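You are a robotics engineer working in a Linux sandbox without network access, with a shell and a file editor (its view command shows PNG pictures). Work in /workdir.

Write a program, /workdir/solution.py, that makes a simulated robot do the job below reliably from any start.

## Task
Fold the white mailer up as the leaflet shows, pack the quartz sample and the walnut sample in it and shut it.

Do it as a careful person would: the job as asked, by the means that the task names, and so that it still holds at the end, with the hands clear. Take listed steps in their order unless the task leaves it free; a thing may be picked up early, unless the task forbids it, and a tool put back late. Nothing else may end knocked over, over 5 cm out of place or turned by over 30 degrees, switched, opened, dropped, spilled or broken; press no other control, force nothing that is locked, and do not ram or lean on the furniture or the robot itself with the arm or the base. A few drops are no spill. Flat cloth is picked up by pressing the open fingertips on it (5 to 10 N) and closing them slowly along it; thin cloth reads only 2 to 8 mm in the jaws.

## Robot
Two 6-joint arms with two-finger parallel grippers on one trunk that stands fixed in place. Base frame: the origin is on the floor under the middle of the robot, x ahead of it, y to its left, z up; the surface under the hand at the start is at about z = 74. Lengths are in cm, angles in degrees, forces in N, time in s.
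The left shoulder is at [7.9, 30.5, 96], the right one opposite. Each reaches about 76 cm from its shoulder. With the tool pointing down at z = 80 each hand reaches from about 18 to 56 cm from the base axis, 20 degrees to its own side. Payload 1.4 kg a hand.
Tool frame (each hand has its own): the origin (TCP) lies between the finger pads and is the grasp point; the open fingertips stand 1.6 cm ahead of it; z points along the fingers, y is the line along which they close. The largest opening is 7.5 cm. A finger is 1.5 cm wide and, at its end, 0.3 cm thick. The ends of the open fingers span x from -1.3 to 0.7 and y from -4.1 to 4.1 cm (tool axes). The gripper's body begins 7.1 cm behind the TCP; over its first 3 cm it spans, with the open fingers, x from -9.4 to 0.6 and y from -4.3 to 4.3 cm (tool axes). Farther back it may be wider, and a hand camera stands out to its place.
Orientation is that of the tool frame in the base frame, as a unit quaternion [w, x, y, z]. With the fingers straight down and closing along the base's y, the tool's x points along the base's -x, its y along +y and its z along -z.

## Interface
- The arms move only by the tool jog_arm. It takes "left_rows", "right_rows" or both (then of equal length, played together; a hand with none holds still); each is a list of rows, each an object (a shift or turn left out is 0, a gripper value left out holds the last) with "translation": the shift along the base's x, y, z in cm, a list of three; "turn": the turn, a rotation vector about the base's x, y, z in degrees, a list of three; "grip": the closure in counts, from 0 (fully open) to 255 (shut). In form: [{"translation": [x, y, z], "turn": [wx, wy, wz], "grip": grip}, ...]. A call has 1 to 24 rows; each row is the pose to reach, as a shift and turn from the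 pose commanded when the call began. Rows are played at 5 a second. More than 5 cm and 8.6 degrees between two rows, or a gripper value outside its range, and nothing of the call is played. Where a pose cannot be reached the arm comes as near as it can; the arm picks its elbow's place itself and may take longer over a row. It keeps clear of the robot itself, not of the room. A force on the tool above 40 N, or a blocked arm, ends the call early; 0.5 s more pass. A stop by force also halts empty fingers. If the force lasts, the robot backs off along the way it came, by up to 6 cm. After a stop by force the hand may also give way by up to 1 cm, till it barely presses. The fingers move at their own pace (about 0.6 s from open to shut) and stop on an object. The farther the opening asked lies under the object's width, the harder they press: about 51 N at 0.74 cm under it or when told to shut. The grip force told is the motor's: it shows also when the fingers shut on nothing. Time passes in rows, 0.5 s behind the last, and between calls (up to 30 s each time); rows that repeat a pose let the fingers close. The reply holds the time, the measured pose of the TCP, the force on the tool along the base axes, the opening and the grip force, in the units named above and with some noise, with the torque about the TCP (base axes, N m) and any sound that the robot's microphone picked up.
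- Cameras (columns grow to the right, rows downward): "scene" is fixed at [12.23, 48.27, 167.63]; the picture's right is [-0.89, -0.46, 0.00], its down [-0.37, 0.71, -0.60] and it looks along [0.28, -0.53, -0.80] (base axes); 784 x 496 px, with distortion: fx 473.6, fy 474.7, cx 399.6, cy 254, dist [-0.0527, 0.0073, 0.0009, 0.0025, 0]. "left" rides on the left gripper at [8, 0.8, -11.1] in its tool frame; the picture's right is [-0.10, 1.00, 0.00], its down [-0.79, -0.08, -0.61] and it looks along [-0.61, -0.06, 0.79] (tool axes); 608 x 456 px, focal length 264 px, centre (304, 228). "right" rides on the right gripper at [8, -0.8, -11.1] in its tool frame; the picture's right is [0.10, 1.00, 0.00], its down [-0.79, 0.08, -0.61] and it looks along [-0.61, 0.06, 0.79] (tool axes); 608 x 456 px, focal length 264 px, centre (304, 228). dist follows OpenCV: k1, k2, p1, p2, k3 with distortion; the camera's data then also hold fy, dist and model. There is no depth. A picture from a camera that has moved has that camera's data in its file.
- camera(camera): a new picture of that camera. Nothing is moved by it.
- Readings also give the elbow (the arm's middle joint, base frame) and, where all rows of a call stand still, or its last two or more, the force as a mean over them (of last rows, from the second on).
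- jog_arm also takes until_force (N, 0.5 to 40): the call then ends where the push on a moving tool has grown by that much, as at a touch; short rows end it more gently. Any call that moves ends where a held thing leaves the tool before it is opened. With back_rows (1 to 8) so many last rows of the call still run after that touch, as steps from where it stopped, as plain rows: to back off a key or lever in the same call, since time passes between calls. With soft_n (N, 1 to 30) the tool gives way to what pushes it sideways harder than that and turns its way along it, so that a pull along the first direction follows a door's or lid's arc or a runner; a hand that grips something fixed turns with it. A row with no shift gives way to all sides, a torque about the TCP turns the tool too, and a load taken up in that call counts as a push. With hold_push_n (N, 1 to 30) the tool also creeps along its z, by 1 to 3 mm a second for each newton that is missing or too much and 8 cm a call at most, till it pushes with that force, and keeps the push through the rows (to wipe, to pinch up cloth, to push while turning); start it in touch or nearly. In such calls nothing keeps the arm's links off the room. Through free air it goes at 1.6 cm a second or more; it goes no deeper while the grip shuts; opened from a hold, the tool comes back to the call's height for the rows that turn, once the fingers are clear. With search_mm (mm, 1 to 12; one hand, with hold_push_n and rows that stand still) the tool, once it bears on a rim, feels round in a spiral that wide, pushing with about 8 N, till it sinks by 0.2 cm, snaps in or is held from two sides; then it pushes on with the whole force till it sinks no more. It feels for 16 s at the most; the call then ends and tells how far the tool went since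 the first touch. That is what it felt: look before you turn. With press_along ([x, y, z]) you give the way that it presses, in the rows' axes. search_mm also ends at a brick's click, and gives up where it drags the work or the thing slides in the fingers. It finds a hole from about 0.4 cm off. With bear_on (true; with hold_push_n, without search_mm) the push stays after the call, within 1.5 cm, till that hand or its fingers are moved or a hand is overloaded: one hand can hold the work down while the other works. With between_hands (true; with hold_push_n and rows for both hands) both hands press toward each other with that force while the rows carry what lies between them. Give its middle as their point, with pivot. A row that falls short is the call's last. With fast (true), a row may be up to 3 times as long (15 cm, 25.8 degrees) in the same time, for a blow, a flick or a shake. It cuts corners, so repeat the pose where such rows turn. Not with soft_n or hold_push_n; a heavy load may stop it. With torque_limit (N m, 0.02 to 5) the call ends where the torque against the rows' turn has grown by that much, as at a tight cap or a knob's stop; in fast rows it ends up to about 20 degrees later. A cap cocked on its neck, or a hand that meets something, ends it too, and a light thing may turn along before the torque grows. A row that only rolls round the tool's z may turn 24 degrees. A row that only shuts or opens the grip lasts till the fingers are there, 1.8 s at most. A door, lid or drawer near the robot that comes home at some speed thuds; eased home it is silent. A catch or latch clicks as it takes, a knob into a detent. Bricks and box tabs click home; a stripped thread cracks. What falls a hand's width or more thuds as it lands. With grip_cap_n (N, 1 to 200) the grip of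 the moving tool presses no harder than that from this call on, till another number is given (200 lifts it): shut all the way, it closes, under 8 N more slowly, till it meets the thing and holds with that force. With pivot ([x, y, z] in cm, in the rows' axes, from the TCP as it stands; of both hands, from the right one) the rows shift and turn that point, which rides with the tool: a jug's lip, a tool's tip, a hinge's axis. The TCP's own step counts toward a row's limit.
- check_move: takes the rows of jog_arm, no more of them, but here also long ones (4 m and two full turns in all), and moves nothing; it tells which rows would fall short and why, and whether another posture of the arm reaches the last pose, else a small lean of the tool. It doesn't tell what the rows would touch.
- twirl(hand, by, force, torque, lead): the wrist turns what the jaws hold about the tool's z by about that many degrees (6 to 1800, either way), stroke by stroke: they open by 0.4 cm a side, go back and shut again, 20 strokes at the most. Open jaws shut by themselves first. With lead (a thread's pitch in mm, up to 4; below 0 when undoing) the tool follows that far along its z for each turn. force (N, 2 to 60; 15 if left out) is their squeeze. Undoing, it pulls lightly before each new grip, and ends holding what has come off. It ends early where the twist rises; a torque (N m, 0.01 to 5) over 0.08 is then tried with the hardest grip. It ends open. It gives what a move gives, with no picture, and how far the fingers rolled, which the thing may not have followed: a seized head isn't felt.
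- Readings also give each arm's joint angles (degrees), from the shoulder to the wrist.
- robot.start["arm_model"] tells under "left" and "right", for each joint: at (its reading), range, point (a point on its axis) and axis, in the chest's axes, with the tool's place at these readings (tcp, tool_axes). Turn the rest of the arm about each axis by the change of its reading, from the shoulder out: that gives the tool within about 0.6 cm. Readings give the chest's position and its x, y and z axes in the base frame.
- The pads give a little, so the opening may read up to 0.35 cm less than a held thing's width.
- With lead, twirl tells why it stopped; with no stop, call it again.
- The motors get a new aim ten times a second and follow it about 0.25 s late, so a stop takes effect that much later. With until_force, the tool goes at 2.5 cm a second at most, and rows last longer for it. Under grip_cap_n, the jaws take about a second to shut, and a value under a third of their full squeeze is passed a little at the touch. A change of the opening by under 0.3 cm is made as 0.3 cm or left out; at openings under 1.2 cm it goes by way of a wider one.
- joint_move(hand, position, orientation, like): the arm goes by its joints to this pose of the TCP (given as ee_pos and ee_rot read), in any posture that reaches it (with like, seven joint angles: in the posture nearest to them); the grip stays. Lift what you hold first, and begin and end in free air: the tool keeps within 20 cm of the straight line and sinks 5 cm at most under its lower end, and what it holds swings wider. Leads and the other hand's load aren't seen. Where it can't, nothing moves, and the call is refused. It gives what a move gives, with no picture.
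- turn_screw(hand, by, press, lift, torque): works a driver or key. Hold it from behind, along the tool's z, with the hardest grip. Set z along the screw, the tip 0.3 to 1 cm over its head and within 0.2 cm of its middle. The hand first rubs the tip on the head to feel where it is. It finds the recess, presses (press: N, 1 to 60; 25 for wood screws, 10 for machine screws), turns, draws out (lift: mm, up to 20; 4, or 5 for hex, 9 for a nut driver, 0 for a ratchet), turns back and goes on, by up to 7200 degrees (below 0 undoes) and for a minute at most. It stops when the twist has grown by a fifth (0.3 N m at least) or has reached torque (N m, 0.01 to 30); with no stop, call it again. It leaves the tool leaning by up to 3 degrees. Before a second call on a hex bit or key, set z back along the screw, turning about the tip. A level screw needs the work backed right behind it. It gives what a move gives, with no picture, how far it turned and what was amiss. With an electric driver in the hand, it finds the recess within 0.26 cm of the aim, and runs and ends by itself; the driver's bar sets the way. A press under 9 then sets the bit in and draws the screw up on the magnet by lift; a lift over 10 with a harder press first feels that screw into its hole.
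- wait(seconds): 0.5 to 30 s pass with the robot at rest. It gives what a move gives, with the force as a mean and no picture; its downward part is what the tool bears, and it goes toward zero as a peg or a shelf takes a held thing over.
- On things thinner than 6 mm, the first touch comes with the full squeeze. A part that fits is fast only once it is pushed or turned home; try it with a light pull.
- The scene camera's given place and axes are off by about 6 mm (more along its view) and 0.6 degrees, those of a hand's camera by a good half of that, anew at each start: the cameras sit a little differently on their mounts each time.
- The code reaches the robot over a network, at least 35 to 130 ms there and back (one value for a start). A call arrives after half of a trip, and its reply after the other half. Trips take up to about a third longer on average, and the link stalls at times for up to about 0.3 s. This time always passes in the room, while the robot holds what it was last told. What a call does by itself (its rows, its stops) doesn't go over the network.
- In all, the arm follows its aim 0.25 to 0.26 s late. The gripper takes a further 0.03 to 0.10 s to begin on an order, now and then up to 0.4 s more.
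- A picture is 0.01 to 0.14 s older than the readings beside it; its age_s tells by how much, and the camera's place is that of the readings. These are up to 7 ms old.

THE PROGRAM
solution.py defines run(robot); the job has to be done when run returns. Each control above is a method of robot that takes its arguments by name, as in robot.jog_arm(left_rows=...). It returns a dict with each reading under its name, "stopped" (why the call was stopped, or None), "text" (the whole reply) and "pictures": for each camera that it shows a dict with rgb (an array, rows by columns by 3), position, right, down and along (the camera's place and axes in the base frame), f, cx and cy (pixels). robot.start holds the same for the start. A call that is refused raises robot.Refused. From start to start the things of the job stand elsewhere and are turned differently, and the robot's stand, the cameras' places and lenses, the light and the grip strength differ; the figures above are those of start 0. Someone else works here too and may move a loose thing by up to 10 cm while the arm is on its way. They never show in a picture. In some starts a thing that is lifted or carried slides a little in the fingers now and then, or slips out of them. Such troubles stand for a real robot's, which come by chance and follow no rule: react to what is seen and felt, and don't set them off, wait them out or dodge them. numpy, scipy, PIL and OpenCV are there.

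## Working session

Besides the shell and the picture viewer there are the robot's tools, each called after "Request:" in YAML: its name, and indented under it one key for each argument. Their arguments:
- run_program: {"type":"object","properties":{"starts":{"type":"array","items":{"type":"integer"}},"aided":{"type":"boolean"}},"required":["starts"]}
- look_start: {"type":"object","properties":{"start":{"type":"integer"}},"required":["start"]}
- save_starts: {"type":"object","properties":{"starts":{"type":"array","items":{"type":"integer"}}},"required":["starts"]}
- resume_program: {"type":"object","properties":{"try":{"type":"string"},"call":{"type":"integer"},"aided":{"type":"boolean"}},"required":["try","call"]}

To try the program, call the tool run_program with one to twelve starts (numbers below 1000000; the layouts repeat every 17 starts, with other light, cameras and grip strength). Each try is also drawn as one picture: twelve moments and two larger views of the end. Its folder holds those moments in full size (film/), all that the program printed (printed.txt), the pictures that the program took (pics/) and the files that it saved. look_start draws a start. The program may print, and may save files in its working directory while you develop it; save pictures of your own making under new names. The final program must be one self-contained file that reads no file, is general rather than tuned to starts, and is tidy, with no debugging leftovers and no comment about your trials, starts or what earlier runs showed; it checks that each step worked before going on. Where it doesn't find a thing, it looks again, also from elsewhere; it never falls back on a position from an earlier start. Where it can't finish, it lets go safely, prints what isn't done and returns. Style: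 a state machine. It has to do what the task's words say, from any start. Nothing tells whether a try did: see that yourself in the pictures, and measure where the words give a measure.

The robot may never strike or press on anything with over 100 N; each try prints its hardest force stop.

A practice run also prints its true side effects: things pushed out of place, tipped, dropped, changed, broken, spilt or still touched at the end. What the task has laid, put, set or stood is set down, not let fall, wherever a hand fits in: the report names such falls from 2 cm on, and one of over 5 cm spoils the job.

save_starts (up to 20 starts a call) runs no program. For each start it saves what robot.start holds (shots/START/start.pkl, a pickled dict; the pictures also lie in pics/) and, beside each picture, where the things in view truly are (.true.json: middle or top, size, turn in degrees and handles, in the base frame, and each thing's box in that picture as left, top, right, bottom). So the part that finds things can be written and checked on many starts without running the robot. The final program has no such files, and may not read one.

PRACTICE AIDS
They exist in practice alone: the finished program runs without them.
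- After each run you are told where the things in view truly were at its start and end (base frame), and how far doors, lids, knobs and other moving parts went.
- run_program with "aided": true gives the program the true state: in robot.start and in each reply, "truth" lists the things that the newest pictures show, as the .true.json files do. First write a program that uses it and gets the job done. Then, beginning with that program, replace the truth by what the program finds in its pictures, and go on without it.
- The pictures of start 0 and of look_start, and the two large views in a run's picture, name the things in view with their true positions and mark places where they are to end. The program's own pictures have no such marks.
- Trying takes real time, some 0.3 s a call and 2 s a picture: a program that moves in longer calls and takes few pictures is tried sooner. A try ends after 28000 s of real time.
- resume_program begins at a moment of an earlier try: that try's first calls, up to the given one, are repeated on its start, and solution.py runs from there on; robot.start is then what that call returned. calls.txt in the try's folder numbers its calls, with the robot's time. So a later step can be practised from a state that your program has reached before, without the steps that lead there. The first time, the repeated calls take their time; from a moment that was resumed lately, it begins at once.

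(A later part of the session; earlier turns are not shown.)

View /workdir/pics/a.png

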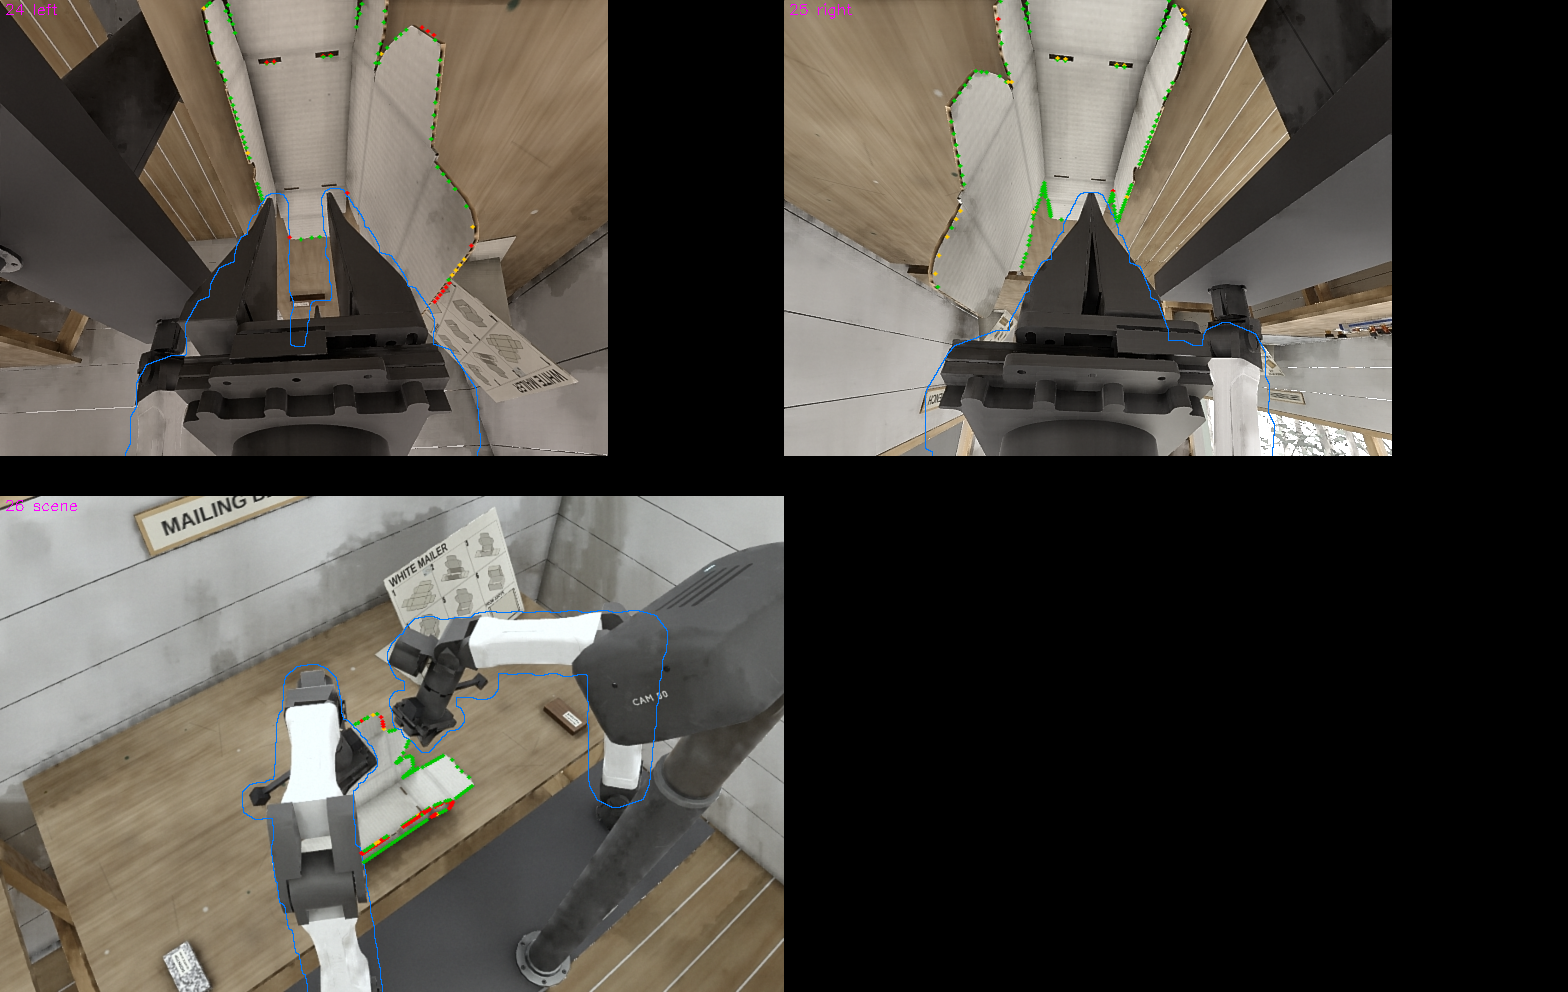

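```bash
cd /workdir; wc -l src/*.py dev/*.py
```

```text
    96 src/10_geo.py
    71 src/20_arm.py
   144 src/30_mailer.py
   231 src/40_see.py
    37 src/42_find.py
    75 src/45_room.py
   113 src/50_rig.py
   196 src/60_job.py
    29 src/62_samples.py
    60 src/65_drag.py
   149 src/70_walls.py
   148 src/75_sides.py
    16 dev/aid.py
    31 dev/aid2.py
    17 dev/base.py
    29 dev/c1.py
    32 dev/c2.py
    17 dev/c3.py
     7 dev/c4.py
     4 dev/c5.py
     5 dev/c6.py
     7 dev/c7.py
    23 dev/cam.py
    39 dev/dbg.py
    35 dev/dbg2.py
    45 dev/e1.py
    14 dev/e2.py
    16 dev/e3.py
    21 dev/e4.py
    12 dev/e5.py
    37 dev/kin.py
    25 dev/lab.py
    31 dev/lab2.py
    10 dev/mont.py
    32 dev/o2.py
    12 dev/off.py
    70 dev/rig.py
    40 dev/shape.py
   147 dev/sim.py
  2123 total
```

```bash
cd /workdir; cat src/10_geo.py src/20_arm.py src/30_mailer.py
```

```text
import itertools
import math
import re

import cv2
import numpy as np

# ------------------------------------------------------------------ geometry
# Poses are 4 x 4 matrices; lengths are in cm, angles in degrees.

BENCH = 74.0
X, Y, Z = np.eye(3)


def unit(v):
    v = np.asarray(v, float)
    return v / np.linalg.norm(v)


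def cos_sin(angle):
    return math.cos(math.radians(angle)), math.sin(math.radians(angle))


def heading(angle):
    return np.array([*cos_sin(angle), 0.0])


def wrap(angle):
    return (angle + 180) % 360 - 180


def rotation(vector):
    return cv2.Rodrigues(np.radians(np.asarray(vector, float)))[0]


def rotation_vector(matrix):
    return np.degrees(cv2.Rodrigues(np.ascontiguousarray(matrix[:3, :3]))[0].ravel())


def pose(place=(0, 0, 0), axes=None):
    result = np.eye(4)
    result[:3, 3] = place
    if axes is not None:
        result[:3, :3] = axes
    return result


def shifted(six):
    """The pose of a shift (first three numbers) and a rotation vector (last three)."""
    return pose(six[:3], rotation(six[3:]))


def turned(axis, point, angle):
    axes = rotation(np.asarray(axis, float) * angle)
    return pose(point - axes @ point, axes)


def inverse(frame):
    return pose(-frame[:3, :3].T @ frame[:3, 3], frame[:3, :3].T)


def carry(frame, points):
    return np.asarray(points, float) @ frame[:3, :3].T + frame[:3, 3]


def axes_from(z, x):
    z = unit(z)
    x = unit(np.asarray(x, float) - z * np.dot(x, z))
    return np.column_stack([x, np.cross(z, x), z])


def apart(a, b):
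    """Distance and angle between two poses."""
    return np.linalg.norm(a[:3, 3] - b[:3, 3]), np.linalg.norm(rotation_vector(b[:3, :3] @ a[:3, :3].T))


def between(a, b, share):
    turn = rotation_vector(b[:3, :3] @ a[:3, :3].T)
    return pose(a[:3, 3] + share * (b[:3, 3] - a[:3, 3]), rotation(share * turn) @ a[:3, :3])


def twist(axis, point):
    """The motion of one degree about an axis, as velocity at the origin and spin."""
    return np.radians(np.concatenate([np.cross(point, axis), axis]))


def free_twists(frame):
    """The motions of one cm along, and one degree about, each axis of a frame."""
    axes = frame[:3, :3].T
    return [np.concatenate([a, np.zeros(3)]) for a in axes] + [twist(a, frame[:3, 3]) for a in axes]


def yaw_of(frame):
    return math.degrees(math.atan2(frame[1, 0], frame[0, 0]))


# ------------------------------------------------------------------ the arms

HANDS = ('left', 'right')
SHOULDER = {'left': np.array([6.0, 30.0, 96.0]), 'right': np.array([6.0, -30.0, 96.0])}
LINKS = np.array([(0, 0, 0), (2.0, 0, 0), (0, 0, 26.4), (0, 0, 25.23), (0, 0, 7.4), (0, 0, 0)])
JOINT_AXES = (Z, Y, Y, Y, -X, Z)
WRIST = np.array([-4.45, 0.0, -16.6])
JOINT_LOW = np.array([-148, -88, 10, -74.2, -88, -118])
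JOINT_HIGH = np.array([148, 118, 161, 101.8, 88, 118])
TIP = np.array([0, 0, 1.6])


def link_frames(hand, joints):
    """The frame of each link, and last that of the tool."""
    frames = [pose(SHOULDER[hand])]
    for link, axis, angle in zip(LINKS, JOINT_AXES, joints):
        frames.append(frames[-1] @ pose(link, rotation(axis * angle)))
    return frames[1:] + [frames[-1] @ pose(-WRIST)]


def joint_twists(frames):
    return [twist(f[:3, :3] @ axis, f[:3, 3]) for f, axis in zip(frames, JOINT_AXES)]


def solve_joints(hand, tool):
    """The joint angles for a pose of the tool; the elbow is straight where that is too far."""
    wrist = carry(tool, WRIST) - SHOULDER[hand]
    yaw = math.atan2(wrist[1], wrist[0])
    axes = rotation(-Z * math.degrees(yaw)) @ tool[:3, :3]
    side = math.asin(max(-1.0, min(1.0, axes[1, 2])))
    pitch = math.atan2(axes[0, 2], axes[2, 2]) % (2 * math.pi)
    across = np.array([math.cos(pitch), 0, -math.sin(pitch)])
    roll = math.atan2(-across @ axes[:, 1], across @ axes[:, 0])
    upper, fore, last = LINKS[2:5, 2]
    out = math.hypot(wrist[0], wrist[1]) - LINKS[1, 0] - last * math.sin(pitch)
    up = wrist[2] - last * math.cos(pitch)
    bend = math.acos(max(-1.0, min(1.0, (out ** 2 + up ** 2 - upper ** 2 - fore ** 2) / (2 * upper * fore))))
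    lift = math.atan2(out, up) - math.atan2(fore * math.sin(bend), upper + fore * math.cos(bend))
    return np.degrees([yaw, lift, bend, pitch - lift - bend, side, roll])


def joint_margin(joints):
    return float(min((joints - JOINT_LOW).min(), (JOINT_HIGH - joints).min()))


def make_balls():
    """Balls that together make up an arm: link (6 is the tool), finger's side or 0, middle and radius."""
    finger = [(0, 0.15, 1.15, 0.5), (-0.1, 0.25, 0.3, 0.65), (-1.2, 0.25, 0.1, 0.55), (-0.1, 0.4, -1.0, 0.8),
              (-1.4, 0.4, -1.0, 0.7), (-2.6, 0.4, -1.2, 0.6), (-0.3, 0.6, -2.6, 1.0), (-2.1, 0.6, -2.6, 0.9),
              (-3.9, 0.6, -2.7, 0.9), (-0.6, 1.0, -4.5, 1.3), (-3.2, 1.0, -4.5, 1.3), (-5.8, 1.0, -4.6, 1.2),
              (-0.6, 1.3, -6.2, 1.4), (-3.0, 1.3, -6.3, 1.4), (-5.5, 1.3, -6.3, 1.4), (-8.0, 1.3, -6.3, 1.4)]
    balls = [(6, side, x, side * y, z, r) for side in (1, -1) for x, y, z, r in finger]
    balls += [(6, 0, x, y, -8.4, 1.6) for x in (-8, -5.6, -3.2, -0.8) for y in (-3, -1, 1, 3)]
    balls += [(6, 0, -4.45, 0, z, 3.2) for z in (-12, -15, -18)]
    balls += [(6, 0, x, 0, -12.5, 1.0) for x in (0, 2, 4, 6)] + [(6, 0, 8.7, 0, -12.3, 2.2)]
    balls += [(3, 0, x, 0, z, 3.5) for x, z in ((-3, 7.4), (-6, 7.4), (0, 3.5), (-4.5, 2.5), (0, 0))]
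    balls += [(2, 0, -5.5 + k * 0.8, 0, 4 * k, 4.0) for k in range(6)] + [(1, 0, 0, 0, z, 4.5) for z in range(2, 30, 5)]
    balls = np.array(balls)
    return balls[:, 0].astype(int), balls[:, 1], balls[:, 2:5], balls[:, 5]


BALL_LINK, BALL_SIDE, BALL_MIDDLE, BALL_RADIUS = make_balls()


def arm_balls(hand, joints, opening):
    """The middles of an arm's balls."""
    frames = np.array(link_frames(hand, joints))[BALL_LINK]
    local = BALL_MIDDLE + np.outer(BALL_SIDE, Y) * opening / 2
    return np.einsum('nij,nj->ni', frames[:, :3, :3], local) + frames[:, :3, 3]


# ------------------------------------------------------------------ the mailer
# Its frame: x to the right, y from the front wall to the lid, z up from the middle of the floor's thickness.

CARD = 0.3
FLOOR_X, FLOOR_Y = 9.85, 5.66
EAR_X, WING_X = 9.49, 8.75
WALL = 6.3
LID = 10.95
SIDES = {1: '+', -1: '-'}


def mirrored(points, sx, sy=1):
    return [(sx * x, sy * y) for x, y in points]


def both_halves(points):
    return points + mirrored(points, -1)[::-1]


def half_planes(outline):
    """The outward normal of each side of a convex outline, and how far along it that side lies."""
    out = np.cross(np.roll(outline, -1, 0) - outline, Z)
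    out *= (np.sign(((outline - outline.mean(0)) * out).sum(1)) / np.linalg.norm(out, axis=1))[:, None]
    return out, (outline * out).sum(1)


class Panel:
    """A panel of the flat blank: the crease that joins it to its parent, its outline and its cut edges."""

    def __init__(self, parent, crease, outward, outline, cuts=()):
        self.parent = parent
        self.crease = np.array([*crease, 0.0])
        self.outward = np.array([*outward, 0.0])
        self.axis = np.cross(self.outward, Z)
        self.outline = np.array([(x, y, 0.0) for x, y in outline])
        self.middle = self.outline.mean(0)
        self.normals, self.bounds = half_planes(self.outline)
        self.cuts = [np.array([(x, y, 0.0) for x, y in line]) for line in cuts]


def make_panels():
    ear = [(EAR_X, 5.98), (14.4, 5.98), (14.8, 6.4), (14.8, 10.2), (12.25, 11.62), (EAR_X, 11.8)]
    wing = [(WING_X, 12.15), (9.5, 12.2), (10.5, 12.65), (11.5, 13.3), (12.5, 14.4), (14.17, 16.9), (14.17, 20.45),
            (WING_X, 22.35)]
    tuck = both_halves([(8.3, 22.9), (8.3, 26.32), (7.98, 27.52), (7.1, 28.4), (5.9, 28.72)])
    panels = {
        'floor': Panel(None, (0, 0), (0, 1), both_halves([(FLOOR_X, -FLOOR_Y), (FLOOR_X, FLOOR_Y)]),
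                       [mirrored([(9.0, 1.8), (9.0, 4.15)], sx, sy) for sx in SIDES for sy in SIDES]),
        'front': Panel('floor', (0, -FLOOR_Y), (0, -1), both_halves([(9.6, -FLOOR_Y), (9.6, -12.0)]),
                       [mirrored([(1.3, -12.0), (9.4, -12.0)], s) for s in SIDES]),
        'back': Panel('floor', (0, FLOOR_Y), (0, 1), both_halves([(9.6, FLOOR_Y), (9.6, 11.95)])),
        'lid': Panel('back', (0, 11.95), (0, 1), both_halves([(WING_X, 11.95), (WING_X, 22.9)])),
        'tuck': Panel('lid', (0, 22.9), (0, 1), tuck, [tuck]),
    }
    for s, tag in SIDES.items():
        def strip(parent, x0, y0, x1, y1, more=()):
            edges = [[(x0, y0), (x1, y1)], *more]
            return Panel(parent, (s * x0, 0), (s, 0), mirrored([(x0, -y0), (x1, -y1), (x1, y1), (x0, y0)], s),
                         [mirrored(edge, s, sy) for edge in edges for sy in SIDES])

        def flap(parent, x, outline):
            return Panel(parent, (s * x, 0), (s, 0), outline, [outline])
        panels['front ear' + tag] = flap('front', EAR_X, mirrored(ear, s, -1))
        panels['back ear' + tag] = flap('back', EAR_X, mirrored(ear, s))
        panels['wing' + tag] = flap('lid', WING_X, mirrored(wing, s))
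        panels['outer' + tag] = strip('floor', FLOOR_X, 5.84, 16.15, 5.84)
        panels['rim' + tag] = strip('outer' + tag, 16.15, 5.44, 16.82, 5.44)
        panels['inner' + tag] = strip('rim' + tag, 16.82, 5.44, 23.0, 5.12,
                                      ([(23.0, 0), (23.0, 1.6)], [(23.3, 2.3), (23.3, 3.7)]))
    return panels


PANELS = make_panels()
NAMES = list(PANELS)
HINGES = NAMES[1:]


def lineage(name):
    return [] if name is None else [name] + lineage(PANELS[name].parent)


CARRIES = np.array([[hinge in lineage(name) for hinge in HINGES] for name in NAMES], float)


def edge_samples(spacing=0.7):
    """Points on the cut edges and creases: panel, place, way along, way out of the panel, parent across a crease."""
    samples = []
    for index, panel in enumerate(PANELS.values()):
        lines = [(a, b, -1) for cut in panel.cuts for a, b in zip(cut, cut[1:])]
        if panel.parent:
            ends = [p for p in panel.outline if abs((p - panel.crease) @ panel.outward) < 0.01]
            lines.append((*ends, NAMES.index(panel.parent)))
        for a, b, parent in lines:
            count = max(1, round(np.linalg.norm(b - a) / spacing) - 1)
            along = unit(b - a)
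            out = np.cross(along, Z) * np.sign(np.cross(along, Z) @ (a - panel.middle))
            samples += [(index, a + (b - a) * (k + 1) / (count + 1), along, out, parent) for k in range(count)]
    return [np.array(column) for column in zip(*samples)]


EDGE_PANEL, EDGE_POINT, EDGE_ALONG, EDGE_OUT, EDGE_PARENT = edge_samples()


class Mailer:
    """Where the mailer lies and how far each crease is folded."""

    def __init__(self, frame, angles=None):
        self.frame = frame
        self.angles = {**dict.fromkeys(HINGES, 0.0), **(angles or {})}

    @classmethod
    def lying(cls, x, y, yaw, angles=None):
        return cls(pose((x, y, BENCH + CARD / 2), rotation(Z * yaw)), angles)

    @property
    def centre(self):
        return self.frame[:3, 3]

    @property
    def yaw(self):
        return yaw_of(self.frame)

    def folded(self, angles):
        return Mailer(self.frame, {**self.angles, **angles})

    def level(self):
        return Mailer.lying(*self.centre[:2], self.yaw, self.angles)

    def moved(self, motion):
        """The mailer after a motion that is given in its own frame."""
        return Mailer(self.frame @ motion, self.angles)

    def frames(self):
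        """For each panel the pose that carries it from the flat blank to where it is."""
        frames = {'floor': self.frame}
        for name in HINGES:
            panel = PANELS[name]
            frames[name] = frames[panel.parent] @ turned(panel.axis, panel.crease, self.angles[name])
        return frames

    def outlines(self):
        return {name: carry(frame, PANELS[name].outline) for name, frame in self.frames().items()}
```

```bash
cd /workdir; cat src/40_see.py src/42_find.py src/45_room.py
```

```text
# ------------------------------------------------------------------ seeing the mailer

CAMERAS = ('left', 'right', 'scene')
FINGERTIP = np.array([0.65, 3.85, 0.9])
CALIBRATION_SPREAD = np.array([1.5] * 6 + [0.04, 0.04, 0.06, 0.4, 0.4, 0.4])
SCENE_SPREAD = np.array([0.0] * 6 + [0.6, 0.6, 1.0, 0.6, 0.6, 0.6])
VIEW_SLACK = np.array([0.08, 0.08, 0.08, 0.2, 0.2, 0.2])


class Calibration:
    """For each camera the errors of its arm's six joint readings, and the six of its mount."""

    def __init__(self, errors=None):
        self.errors = np.zeros((3, 12)) if errors is None else errors

    def true_joints(self, hand, read):
        return read + self.errors[CAMERAS.index(hand), :6]

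    def read_joints(self, hand, true):
        return true - self.errors[CAMERAS.index(hand), :6]


class View:
    """A picture, with its camera and how the arms stood."""

    def __init__(self, camera, picture, joints, openings):
        self.camera, self.joints, self.openings = camera, joints, openings
        self.rgb = picture['rgb']
        self.blue = cv2.GaussianBlur(self.rgb[..., 2].astype(np.float32), (0, 0), 0.7)
        self.focal = np.array([picture['f'], picture.get('fy', picture['f'])], float)
        self.middle = np.array([picture['cx'], picture['cy']], float) - 0.5
        self.distortion = picture.get('dist')
        self.frame = pose(picture['position'], axes_from(picture['along'], picture['right']))
        self.mount = self.frame
        if camera in HANDS:
            self.mount = inverse(link_frames(camera, joints[camera])[6]) @ self.frame
        self.slack = np.zeros(6)
        self.twists = np.zeros((18, 6))
        self.clear = None

    def place(self, calibration):
        """Set the camera's pose, and how it would move with each of its errors."""
        carrier = np.eye(4)
        if self.camera in HANDS:
            frames = link_frames(self.camera, calibration.true_joints(self.camera, self.joints[self.camera]))
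            carrier, self.twists[:6] = frames[6], joint_twists(frames)
        mount_error = calibration.errors[CAMERAS.index(self.camera), 6:]
        pivot = pose(FINGERTIP * (1, 0, 1)) if self.camera in HANDS else self.mount
        self.frame = carrier @ pivot @ shifted(mount_error) @ inverse(pivot) @ self.mount @ shifted(self.slack)
        self.twists[6:] = free_twists(carrier @ pivot) + free_twists(self.frame)
        return self

    def mask_arms(self, calibration):
        """Mark the pixels that the arms leave clear."""
        covered = np.zeros(self.blue.shape, np.uint8)
        shell = np.array([unit(p) for p in itertools.product((-1, 0, 1), repeat=3) if any(p)]) * 1.05
        for hand in HANDS:
            middles = arm_balls(hand, calibration.true_joints(hand, self.joints[hand]), self.openings[hand])
            pixels, depth = self.project(middles[:, None] + BALL_RADIUS[:, None, None] * shell)
            for outline in pixels[(depth > 1.5).all(1)]:
                cv2.fillConvexPoly(covered, cv2.convexHull(outline.round().astype(np.int32)), 1)
        covered = cv2.morphologyEx(covered, cv2.MORPH_CLOSE, np.ones((15, 15), np.uint8))
        self.clear = 1 - cv2.dilate(covered, np.ones((7, 7), np.uint8)).astype(np.float32)
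        return self

    def project(self, points):
        local = (points - self.frame[:3, 3]) @ self.frame[:3, :3]
        depth = local[..., 2]
        flat = np.clip(local[..., :2] / np.maximum(depth, 1e-3)[..., None], -8, 8)
        if self.distortion is not None:
            k1, k2, p1, p2, k3 = self.distortion
            x, y = np.moveaxis(np.clip(flat, -1.5, 1.5), -1, 0)
            r2 = x * x + y * y
            k = 1 + r2 * (k1 + r2 * (k2 + r2 * k3))
            flat = np.stack([x * k + 2 * p1 * x * y + p2 * (r2 + 2 * x * x),
                             y * k + p1 * (r2 + 2 * y * y) + 2 * p2 * x * y], -1)
        return flat * self.focal + self.middle, depth

    @staticmethod
    def sample(image, pixels):
        pixels = pixels.astype(np.float32)
        return cv2.remap(image, pixels[..., 0], pixels[..., 1], cv2.INTER_LINEAR)


def mount_shift(views):
    """How far a hand's camera sits off its given place, by where its pictures show the open fingertips."""
    view, image = views[0], np.max([view.blue for view in views], 0)
    rays, tips = [], []
    for side in SIDES:
        tip = FINGERTIP * (1, side, 1)
        local = carry(inverse(view.mount), tip)
        corner = (local[:2] / local[2] * view.focal + view.middle).round().astype(int) - (25, 26)
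        window = image[corner[1]:corner[1] + 62, corner[0]:corner[0] + 50]
        dark, light = np.percentile(window, 5), np.median(window[:8])
        finger = np.clip((light - window) / (light - dark + 1e-6) * 2 - 0.5, 0, 1)
        rows, columns = np.indices(window.shape)
        last_row = np.interp(60, np.cumsum(finger.sum(1)), rows[:, 0] + 0.5)
        end = finger * np.clip(last_row - rows + 0.5, 0, 1)
        pixel = corner + np.array([(end * columns).sum(), (end * rows).sum()]) / (end.sum() + 1e-6)
        ray = view.mount[:3, :3] @ unit([*(pixel - view.middle) / view.focal, 1])
        rays.append(np.eye(3) - np.outer(ray, ray))
        tips.append(rays[-1] @ (tip - view.mount[:3, 3]))
    shift = np.linalg.solve(sum(rays), sum(tips))
    return shift if np.linalg.norm(shift) < 1.5 else np.zeros(3)


def meetings(eye, points, frames, margin):
    """How far beyond each point the line of sight meets each panel; infinite where it passes by."""
    beyond = []
    for name in NAMES:
        back, panel = inverse(frames[name]), PANELS[name]
        start, ends = carry(back, eye), carry(back, points)
        share = start[2] / (start[2] - ends[:, 2] + 1e-9)
        inside = ((start + share[:, None] * (ends - start)) @ panel.normals.T - panel.bounds).max(1) < margin
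        beyond.append(np.where(inside & (share > 0), share - 1, np.inf))
    return np.array(beyond).T * np.linalg.norm(points - eye, axis=1)[:, None]


def dot(a, b):
    return (a * b).sum(-1)


class Edges:
    """Where a view should show a step from white card to the bench or to the card's dark cut face."""

    def __init__(self, view, mailer):
        self.view = view
        frames = mailer.frames()
        stack = np.array([frames[name] for name in NAMES])
        index, side = np.tile(np.arange(len(EDGE_PANEL)), 2), np.repeat([1, -1], len(EDGE_PANEL))
        panel, parent = EDGE_PANEL[index], EDGE_PARENT[index]
        points, along, out = (np.einsum('nij,nj->ni', stack[panel, :3, :3], way[index])
                              for way in (EDGE_POINT, EDGE_ALONG, EDGE_OUT))
        points, face, eye = points + stack[panel, :3, 3], stack[panel, :3, 2], view.frame[:3, 3]
        sight = (points - eye) / np.linalg.norm(points - eye, axis=1)[:, None]
        across = np.cross(sight, along) * side[:, None]
        across /= np.linalg.norm(across, axis=1)[:, None] + 1e-9
        cut_shows = (parent < 0) & (dot(out, sight) < -0.3)
        corner = face * (np.sign(dot(face, across)) * np.where(cut_shows, -1, 1))[:, None]
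        points = points + CARD / 2 * np.where(parent[:, None] < 0, corner, across)
        pixels, depth = view.project(points)
        on_bench = points + sight * ((BENCH - points[:, 2]) / np.minimum(sight[:, 2], -1e-3))[:, None]
        open_view = (on_bench[:, 0] < 85) & (np.abs(on_bench[:, 1]) < 62)
        white, beside = (np.isfinite(meetings(eye, points + gap * across, frames, 0)).any(1) for gap in (-0.35, 0.2))
        own = (panel[:, None] == np.arange(len(NAMES))) | (parent[:, None] == np.arange(len(NAMES)))
        shown = white & (cut_shows | (open_view & ~beside & (dot(across, out) > 0)))
        shown &= (depth > 3) & (view.sample(view.clear, pixels[None])[0] > 0.99)
        shown &= ~((meetings(eye, points, frames, 0.2) < -0.4) & ~own).any(1)
        self.panel, self.points, self.pixels = panel[shown], points[shown], pixels[shown]
        tangent = view.project(self.points + 0.01 * along[shown])[0] - self.pixels
        step = (view.project(self.points + 0.01 * across[shown])[0] - self.pixels) / 0.01
        normal = tangent[:, ::-1] * (1, -1) / (np.linalg.norm(tangent, axis=1)[:, None] + 1e-9)
        scale = (normal * step).sum(1)
        self.normal = normal * np.sign(scale)[:, None]
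        gradient = across[shown] * np.abs(scale)[:, None]
        self.response = np.hstack([gradient, np.cross(self.points, gradient)])

    def search(self, reach):
        """For each edge point how many pixels off the picture has it, and how sure that is, from 0 to 1."""
        if not len(self.points):
            return np.zeros(0), np.zeros(0)
        steps = np.arange(-reach - 1.5, reach + 1.6, 0.5)
        pixels = self.pixels[:, None] + self.normal[:, None] * steps[:, None]
        profile = self.view.sample(self.view.blue, pixels)
        clear = self.view.sample(self.view.clear, pixels) > 0.99
        inner, outer = profile[:, :-4], profile[:, 4:]
        drop = (inner - outer) * (clear[:, :-4] & clear[:, 4:])
        contrast = drop / (inner + 10) * np.clip((inner - 60) / 40, 0, 1)
        offsets = steps[2:-2]
        peak = (drop[:, 1:-1] >= drop[:, :-2]) & (drop[:, 1:-1] >= drop[:, 2:])
        sure = np.clip((contrast[:, 1:-1] - 0.04) / 0.15, 0, 1) * peak
        best = (sure * (1 - 0.5 * (offsets[1:-1] / reach) ** 2)).argmax(1)
        rows = np.arange(len(best))
        a, b, c = (drop[rows, best + k] for k in range(3))
        fine = np.clip(0.5 * (a - c) / (a - 2 * b + c - 1e-6), -1, 1)
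        return offsets[best + 1] + 0.5 * fine, sure[rows, best]


def fit(views, mailer, calibration, box_spread, hinge_spread=None, reaches=(8, 5, 3, 3), calibrate=False):
    """Move the mailer's model, and if asked the calibration, till its edges lie on those of the pictures."""
    spread = np.concatenate([box_spread, [(hinge_spread or {}).get(name, 0) for name in HINGES],
                             *(calibrate * s for s in (CALIBRATION_SPREAD, CALIBRATION_SPREAD, SCENE_SPREAD)),
                             np.tile(VIEW_SLACK, len(views))])
    first_camera, first_view = 6 + len(HINGES), 6 + len(HINGES) + 36
    change = np.zeros(len(spread))
    prior, errors = mailer, calibration.errors
    for reach in (*reaches, None):
        angles = {name: prior.angles[name] + d for name, d in zip(HINGES, change[6:])}
        mailer = Mailer(prior.frame @ shifted(change[:6]), angles)
        calibration = Calibration(errors + change[first_camera:first_view].reshape(3, 12))
        for view, slack in zip(views, change[first_view:].reshape(-1, 6)):
            view.slack = slack
            view.place(calibration)
        if reach is None:
            return mailer, calibration
        frames = mailer.frames()
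        hinges = np.array([twist(frames[n][:3, :3] @ PANELS[n].axis, carry(frames[n], PANELS[n].crease))
                           for n in HINGES])
        rows, offsets, weights = [], [], []
        for k, view in enumerate(views):
            edges = Edges(view, mailer)
            offset, sure = edges.search(reach)
            row = np.zeros((len(offset), len(spread)))
            row[:, :6] = edges.response @ np.array(free_twists(mailer.frame)).T
            row[:, 6:first_camera] = (edges.response @ hinges.T) * CARRIES[edges.panel]
            camera = first_camera + 12 * CAMERAS.index(view.camera)
            row[:, camera:camera + 12] = -edges.response @ view.twists[:12].T
            row[:, first_view + 6 * k:first_view + 6 * k + 6] = -edges.response @ view.twists[12:].T
            rows.append(row * spread)
            offsets.append(offset)
            weights.append(sure)
        rows, offsets, weights = np.vstack(rows), np.concatenate(offsets), np.concatenate(weights)
        so_far = change / np.where(spread > 0, spread, 1)
        step = np.zeros(len(spread))
        for scale in reach * np.array([1, 0.5, 0.25, 0.17]):
            weight = weights / (scale ** 2 + (offsets - rows @ step) ** 2) / 4
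            step = np.linalg.solve((rows.T * weight) @ rows + np.eye(len(step)), rows.T @ (weight * offsets) - so_far)
        change = change + step * spread


def agreement(views, mailer, panels=NAMES, reach=2):
    """How many edge points of these panels the pictures bear out, and how many they should show."""
    wanted = [NAMES.index(name) for name in panels]
    found = expected = 0
    for view in views:
        edges = Edges(view, mailer)
        sure = edges.search(reach)[1][np.isin(edges.panel, wanted)]
        found, expected = found + sure.sum(), expected + len(sure)
    return found, expected


# ------------------------------------------------------------------ searching the bench

CELL = 0.5
GRID = np.stack([*np.meshgrid(np.arange(5, 90, CELL), np.arange(-72, 72, CELL), indexing='ij')], -1)


def from_above(view, image, height=BENCH):
    """An image of a view as a map of the bench, and where that map is valid."""
    points = np.dstack([GRID, np.full(GRID.shape[:2], height)])
    pixels, depth = view.project(points)
    steep = view.frame[2, 3] - height > 0.3 * np.linalg.norm(points - view.frame[:3, 3], axis=2)
    return view.sample(image, pixels), (view.sample(view.clear, pixels) > 0.99) & (depth > 3) & steep


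def find_blank(views):
    """The flat blank whose outline lies best on the steps from white to dark."""
    slopes, counts = np.zeros((2, *GRID.shape[:2]), np.float32), np.zeros(GRID.shape[:2], np.float32)
    for view in views:
        blue, valid = from_above(view, view.blue)
        slope = np.array(np.gradient(cv2.GaussianBlur(np.log(blue + 10), (0, 0), 1.0)))
        valid = cv2.erode(valid.astype(np.uint8), np.ones((5, 5), np.uint8))
        slopes += valid * slope / np.maximum(np.hypot(*slope), 0.04)
        counts += valid
    slopes = [cv2.GaussianBlur(slope / np.maximum(counts, 1), (0, 0), 1.0) for slope in slopes]
    cut, half, best = EDGE_PARENT < 0, int(31 / CELL), (-np.inf,)
    for yaw in range(0, 360, 3):
        axes = rotation(Z * yaw)[:2]
        cells = tuple((EDGE_POINT[cut] @ axes.T / CELL + half).round().astype(int).T)
        score = 0
        for slope, outward in zip(slopes, axes @ EDGE_OUT[cut].T):
            kernel = np.zeros((2 * half + 1, 2 * half + 1), np.float32)
            np.add.at(kernel, cells, -outward)
            score = score + cv2.filter2D(slope, -1, kernel, borderType=cv2.BORDER_CONSTANT)
        best = max(best, (score.max(), *GRID[np.unravel_index(score.argmax(), score.shape)], yaw))
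    return Mailer.lying(*best[1:])


# ------------------------------------------------------------------ keeping clear

ROBOT_DECK = (np.array([-20, -45, 81.0]), np.array([15.7, 45, 86.0]))


def slab_distance(points, frame, outline, thickness):
    """About how far points are from a convex slab that lies round the x-y plane of its frame."""
    local = carry(inverse(frame), points)
    normals, bounds = half_planes(outline)
    beside = (local @ normals.T - bounds).max(-1)
    return np.hypot(np.maximum(beside, 0), np.maximum(np.abs(local[..., 2]) - thickness / 2, 0))


class Room:
    """What one arm has to keep clear of: bench, robot, mailer and other slabs."""

    def __init__(self, hand, opening, other_arm, mailer, slabs):
        self.hand, self.opening, self.other_arm = hand, opening, other_arm
        self.slabs = list(slabs)
        if mailer:
            self.slabs += [(frame, PANELS[name].outline, CARD) for name, frame in mailer.frames().items()]

    def clearance(self, postures, fingers=True):
        """For each set of joint angles the least gap round the arm, with or without its fingers."""
        balls = np.array([arm_balls(self.hand, joints, self.opening) for joints in postures])
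        deck = np.linalg.norm(np.maximum(np.maximum(ROBOT_DECK[0] - balls, balls - ROBOT_DECK[1]), 0), axis=-1)
        squares = (balls ** 2).sum(-1)[..., None] + (self.other_arm ** 2).sum(-1) - 2 * balls @ self.other_arm.T
        arm = (np.sqrt(np.maximum(squares, 0)) - BALL_RADIUS).min(-1)
        gaps = [balls[..., 2] - BENCH, deck - 1, arm - 2] + [slab_distance(balls, *slab) for slab in self.slabs]
        return (np.min(gaps, 0) - BALL_RADIUS)[:, fingers | (BALL_SIDE == 0)].min(1)

    def passes(self, a, b, ends, gap):
        """Whether the straight way between two postures is clear; less will do close to the whole way's ends."""
        postures = np.linspace(a, b, int(joint_span(a, b) / 2) + 2)
        needed = np.min([np.minimum(gap, own - 0.3 + np.abs(postures - end).max(1) / 12) for end, own in ends], 0)
        return bool((self.clearance(postures) >= needed).all())

    def way(self, start, goal, gap=2.0):
        """Postures that lead from start to goal clear of everything, or None."""
        ends = list(zip((start, goal), self.clearance([start, goal])))
        if self.passes(start, goal, ends, gap):
            return [start, goal]
        random = np.random.default_rng(0)
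        trees = ([[start]], [[goal]])
        for attempt in range(400):
            tree, other = trees[attempt % 2], trees[1 - attempt % 2]
            branch = tree[random.integers(len(tree))]
            tool = link_frames(self.hand, branch[-1])[6]
            tool[:3, 3] += (Z * random.uniform(0, 1) - tool[:3, 2] * random.uniform(0, 1)) * random.uniform(3, 14)
            stray = random.normal(size=6) * (5, 5, 3, 12, 12, 20) * min(1.0, attempt / 40)
            posture = solve_joints(self.hand, shifted_in_place(tool, stray))
            if joint_margin(posture) < 4 or not self.passes(branch[-1], posture, ends, gap):
                continue
            tree.append(branch + [posture])
            for rest in sorted(other, key=lambda b: joint_span(posture, b[-1]))[:3]:
                if self.passes(posture, rest[-1], ends, gap):
                    way = tree[-1] + rest[::-1]
                    return self.shortened(way[::-1] if attempt % 2 else way, ends, gap)
        return None

    def shortened(self, way, ends, gap):
        for k in range(len(way) - 2, 0, -1):
            if self.passes(way[k - 1], way[k + 1], ends, gap):
                del way[k]
        return way


def joint_span(a, b):
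    return float((np.abs(a - b) * (1.5, 1.5, 1.3, 1, 0.8, 0.5)).max())


def shifted_in_place(tool, six):
    return pose(tool[:3, 3] + six[:3], rotation(six[3:]) @ tool[:3, :3])
```

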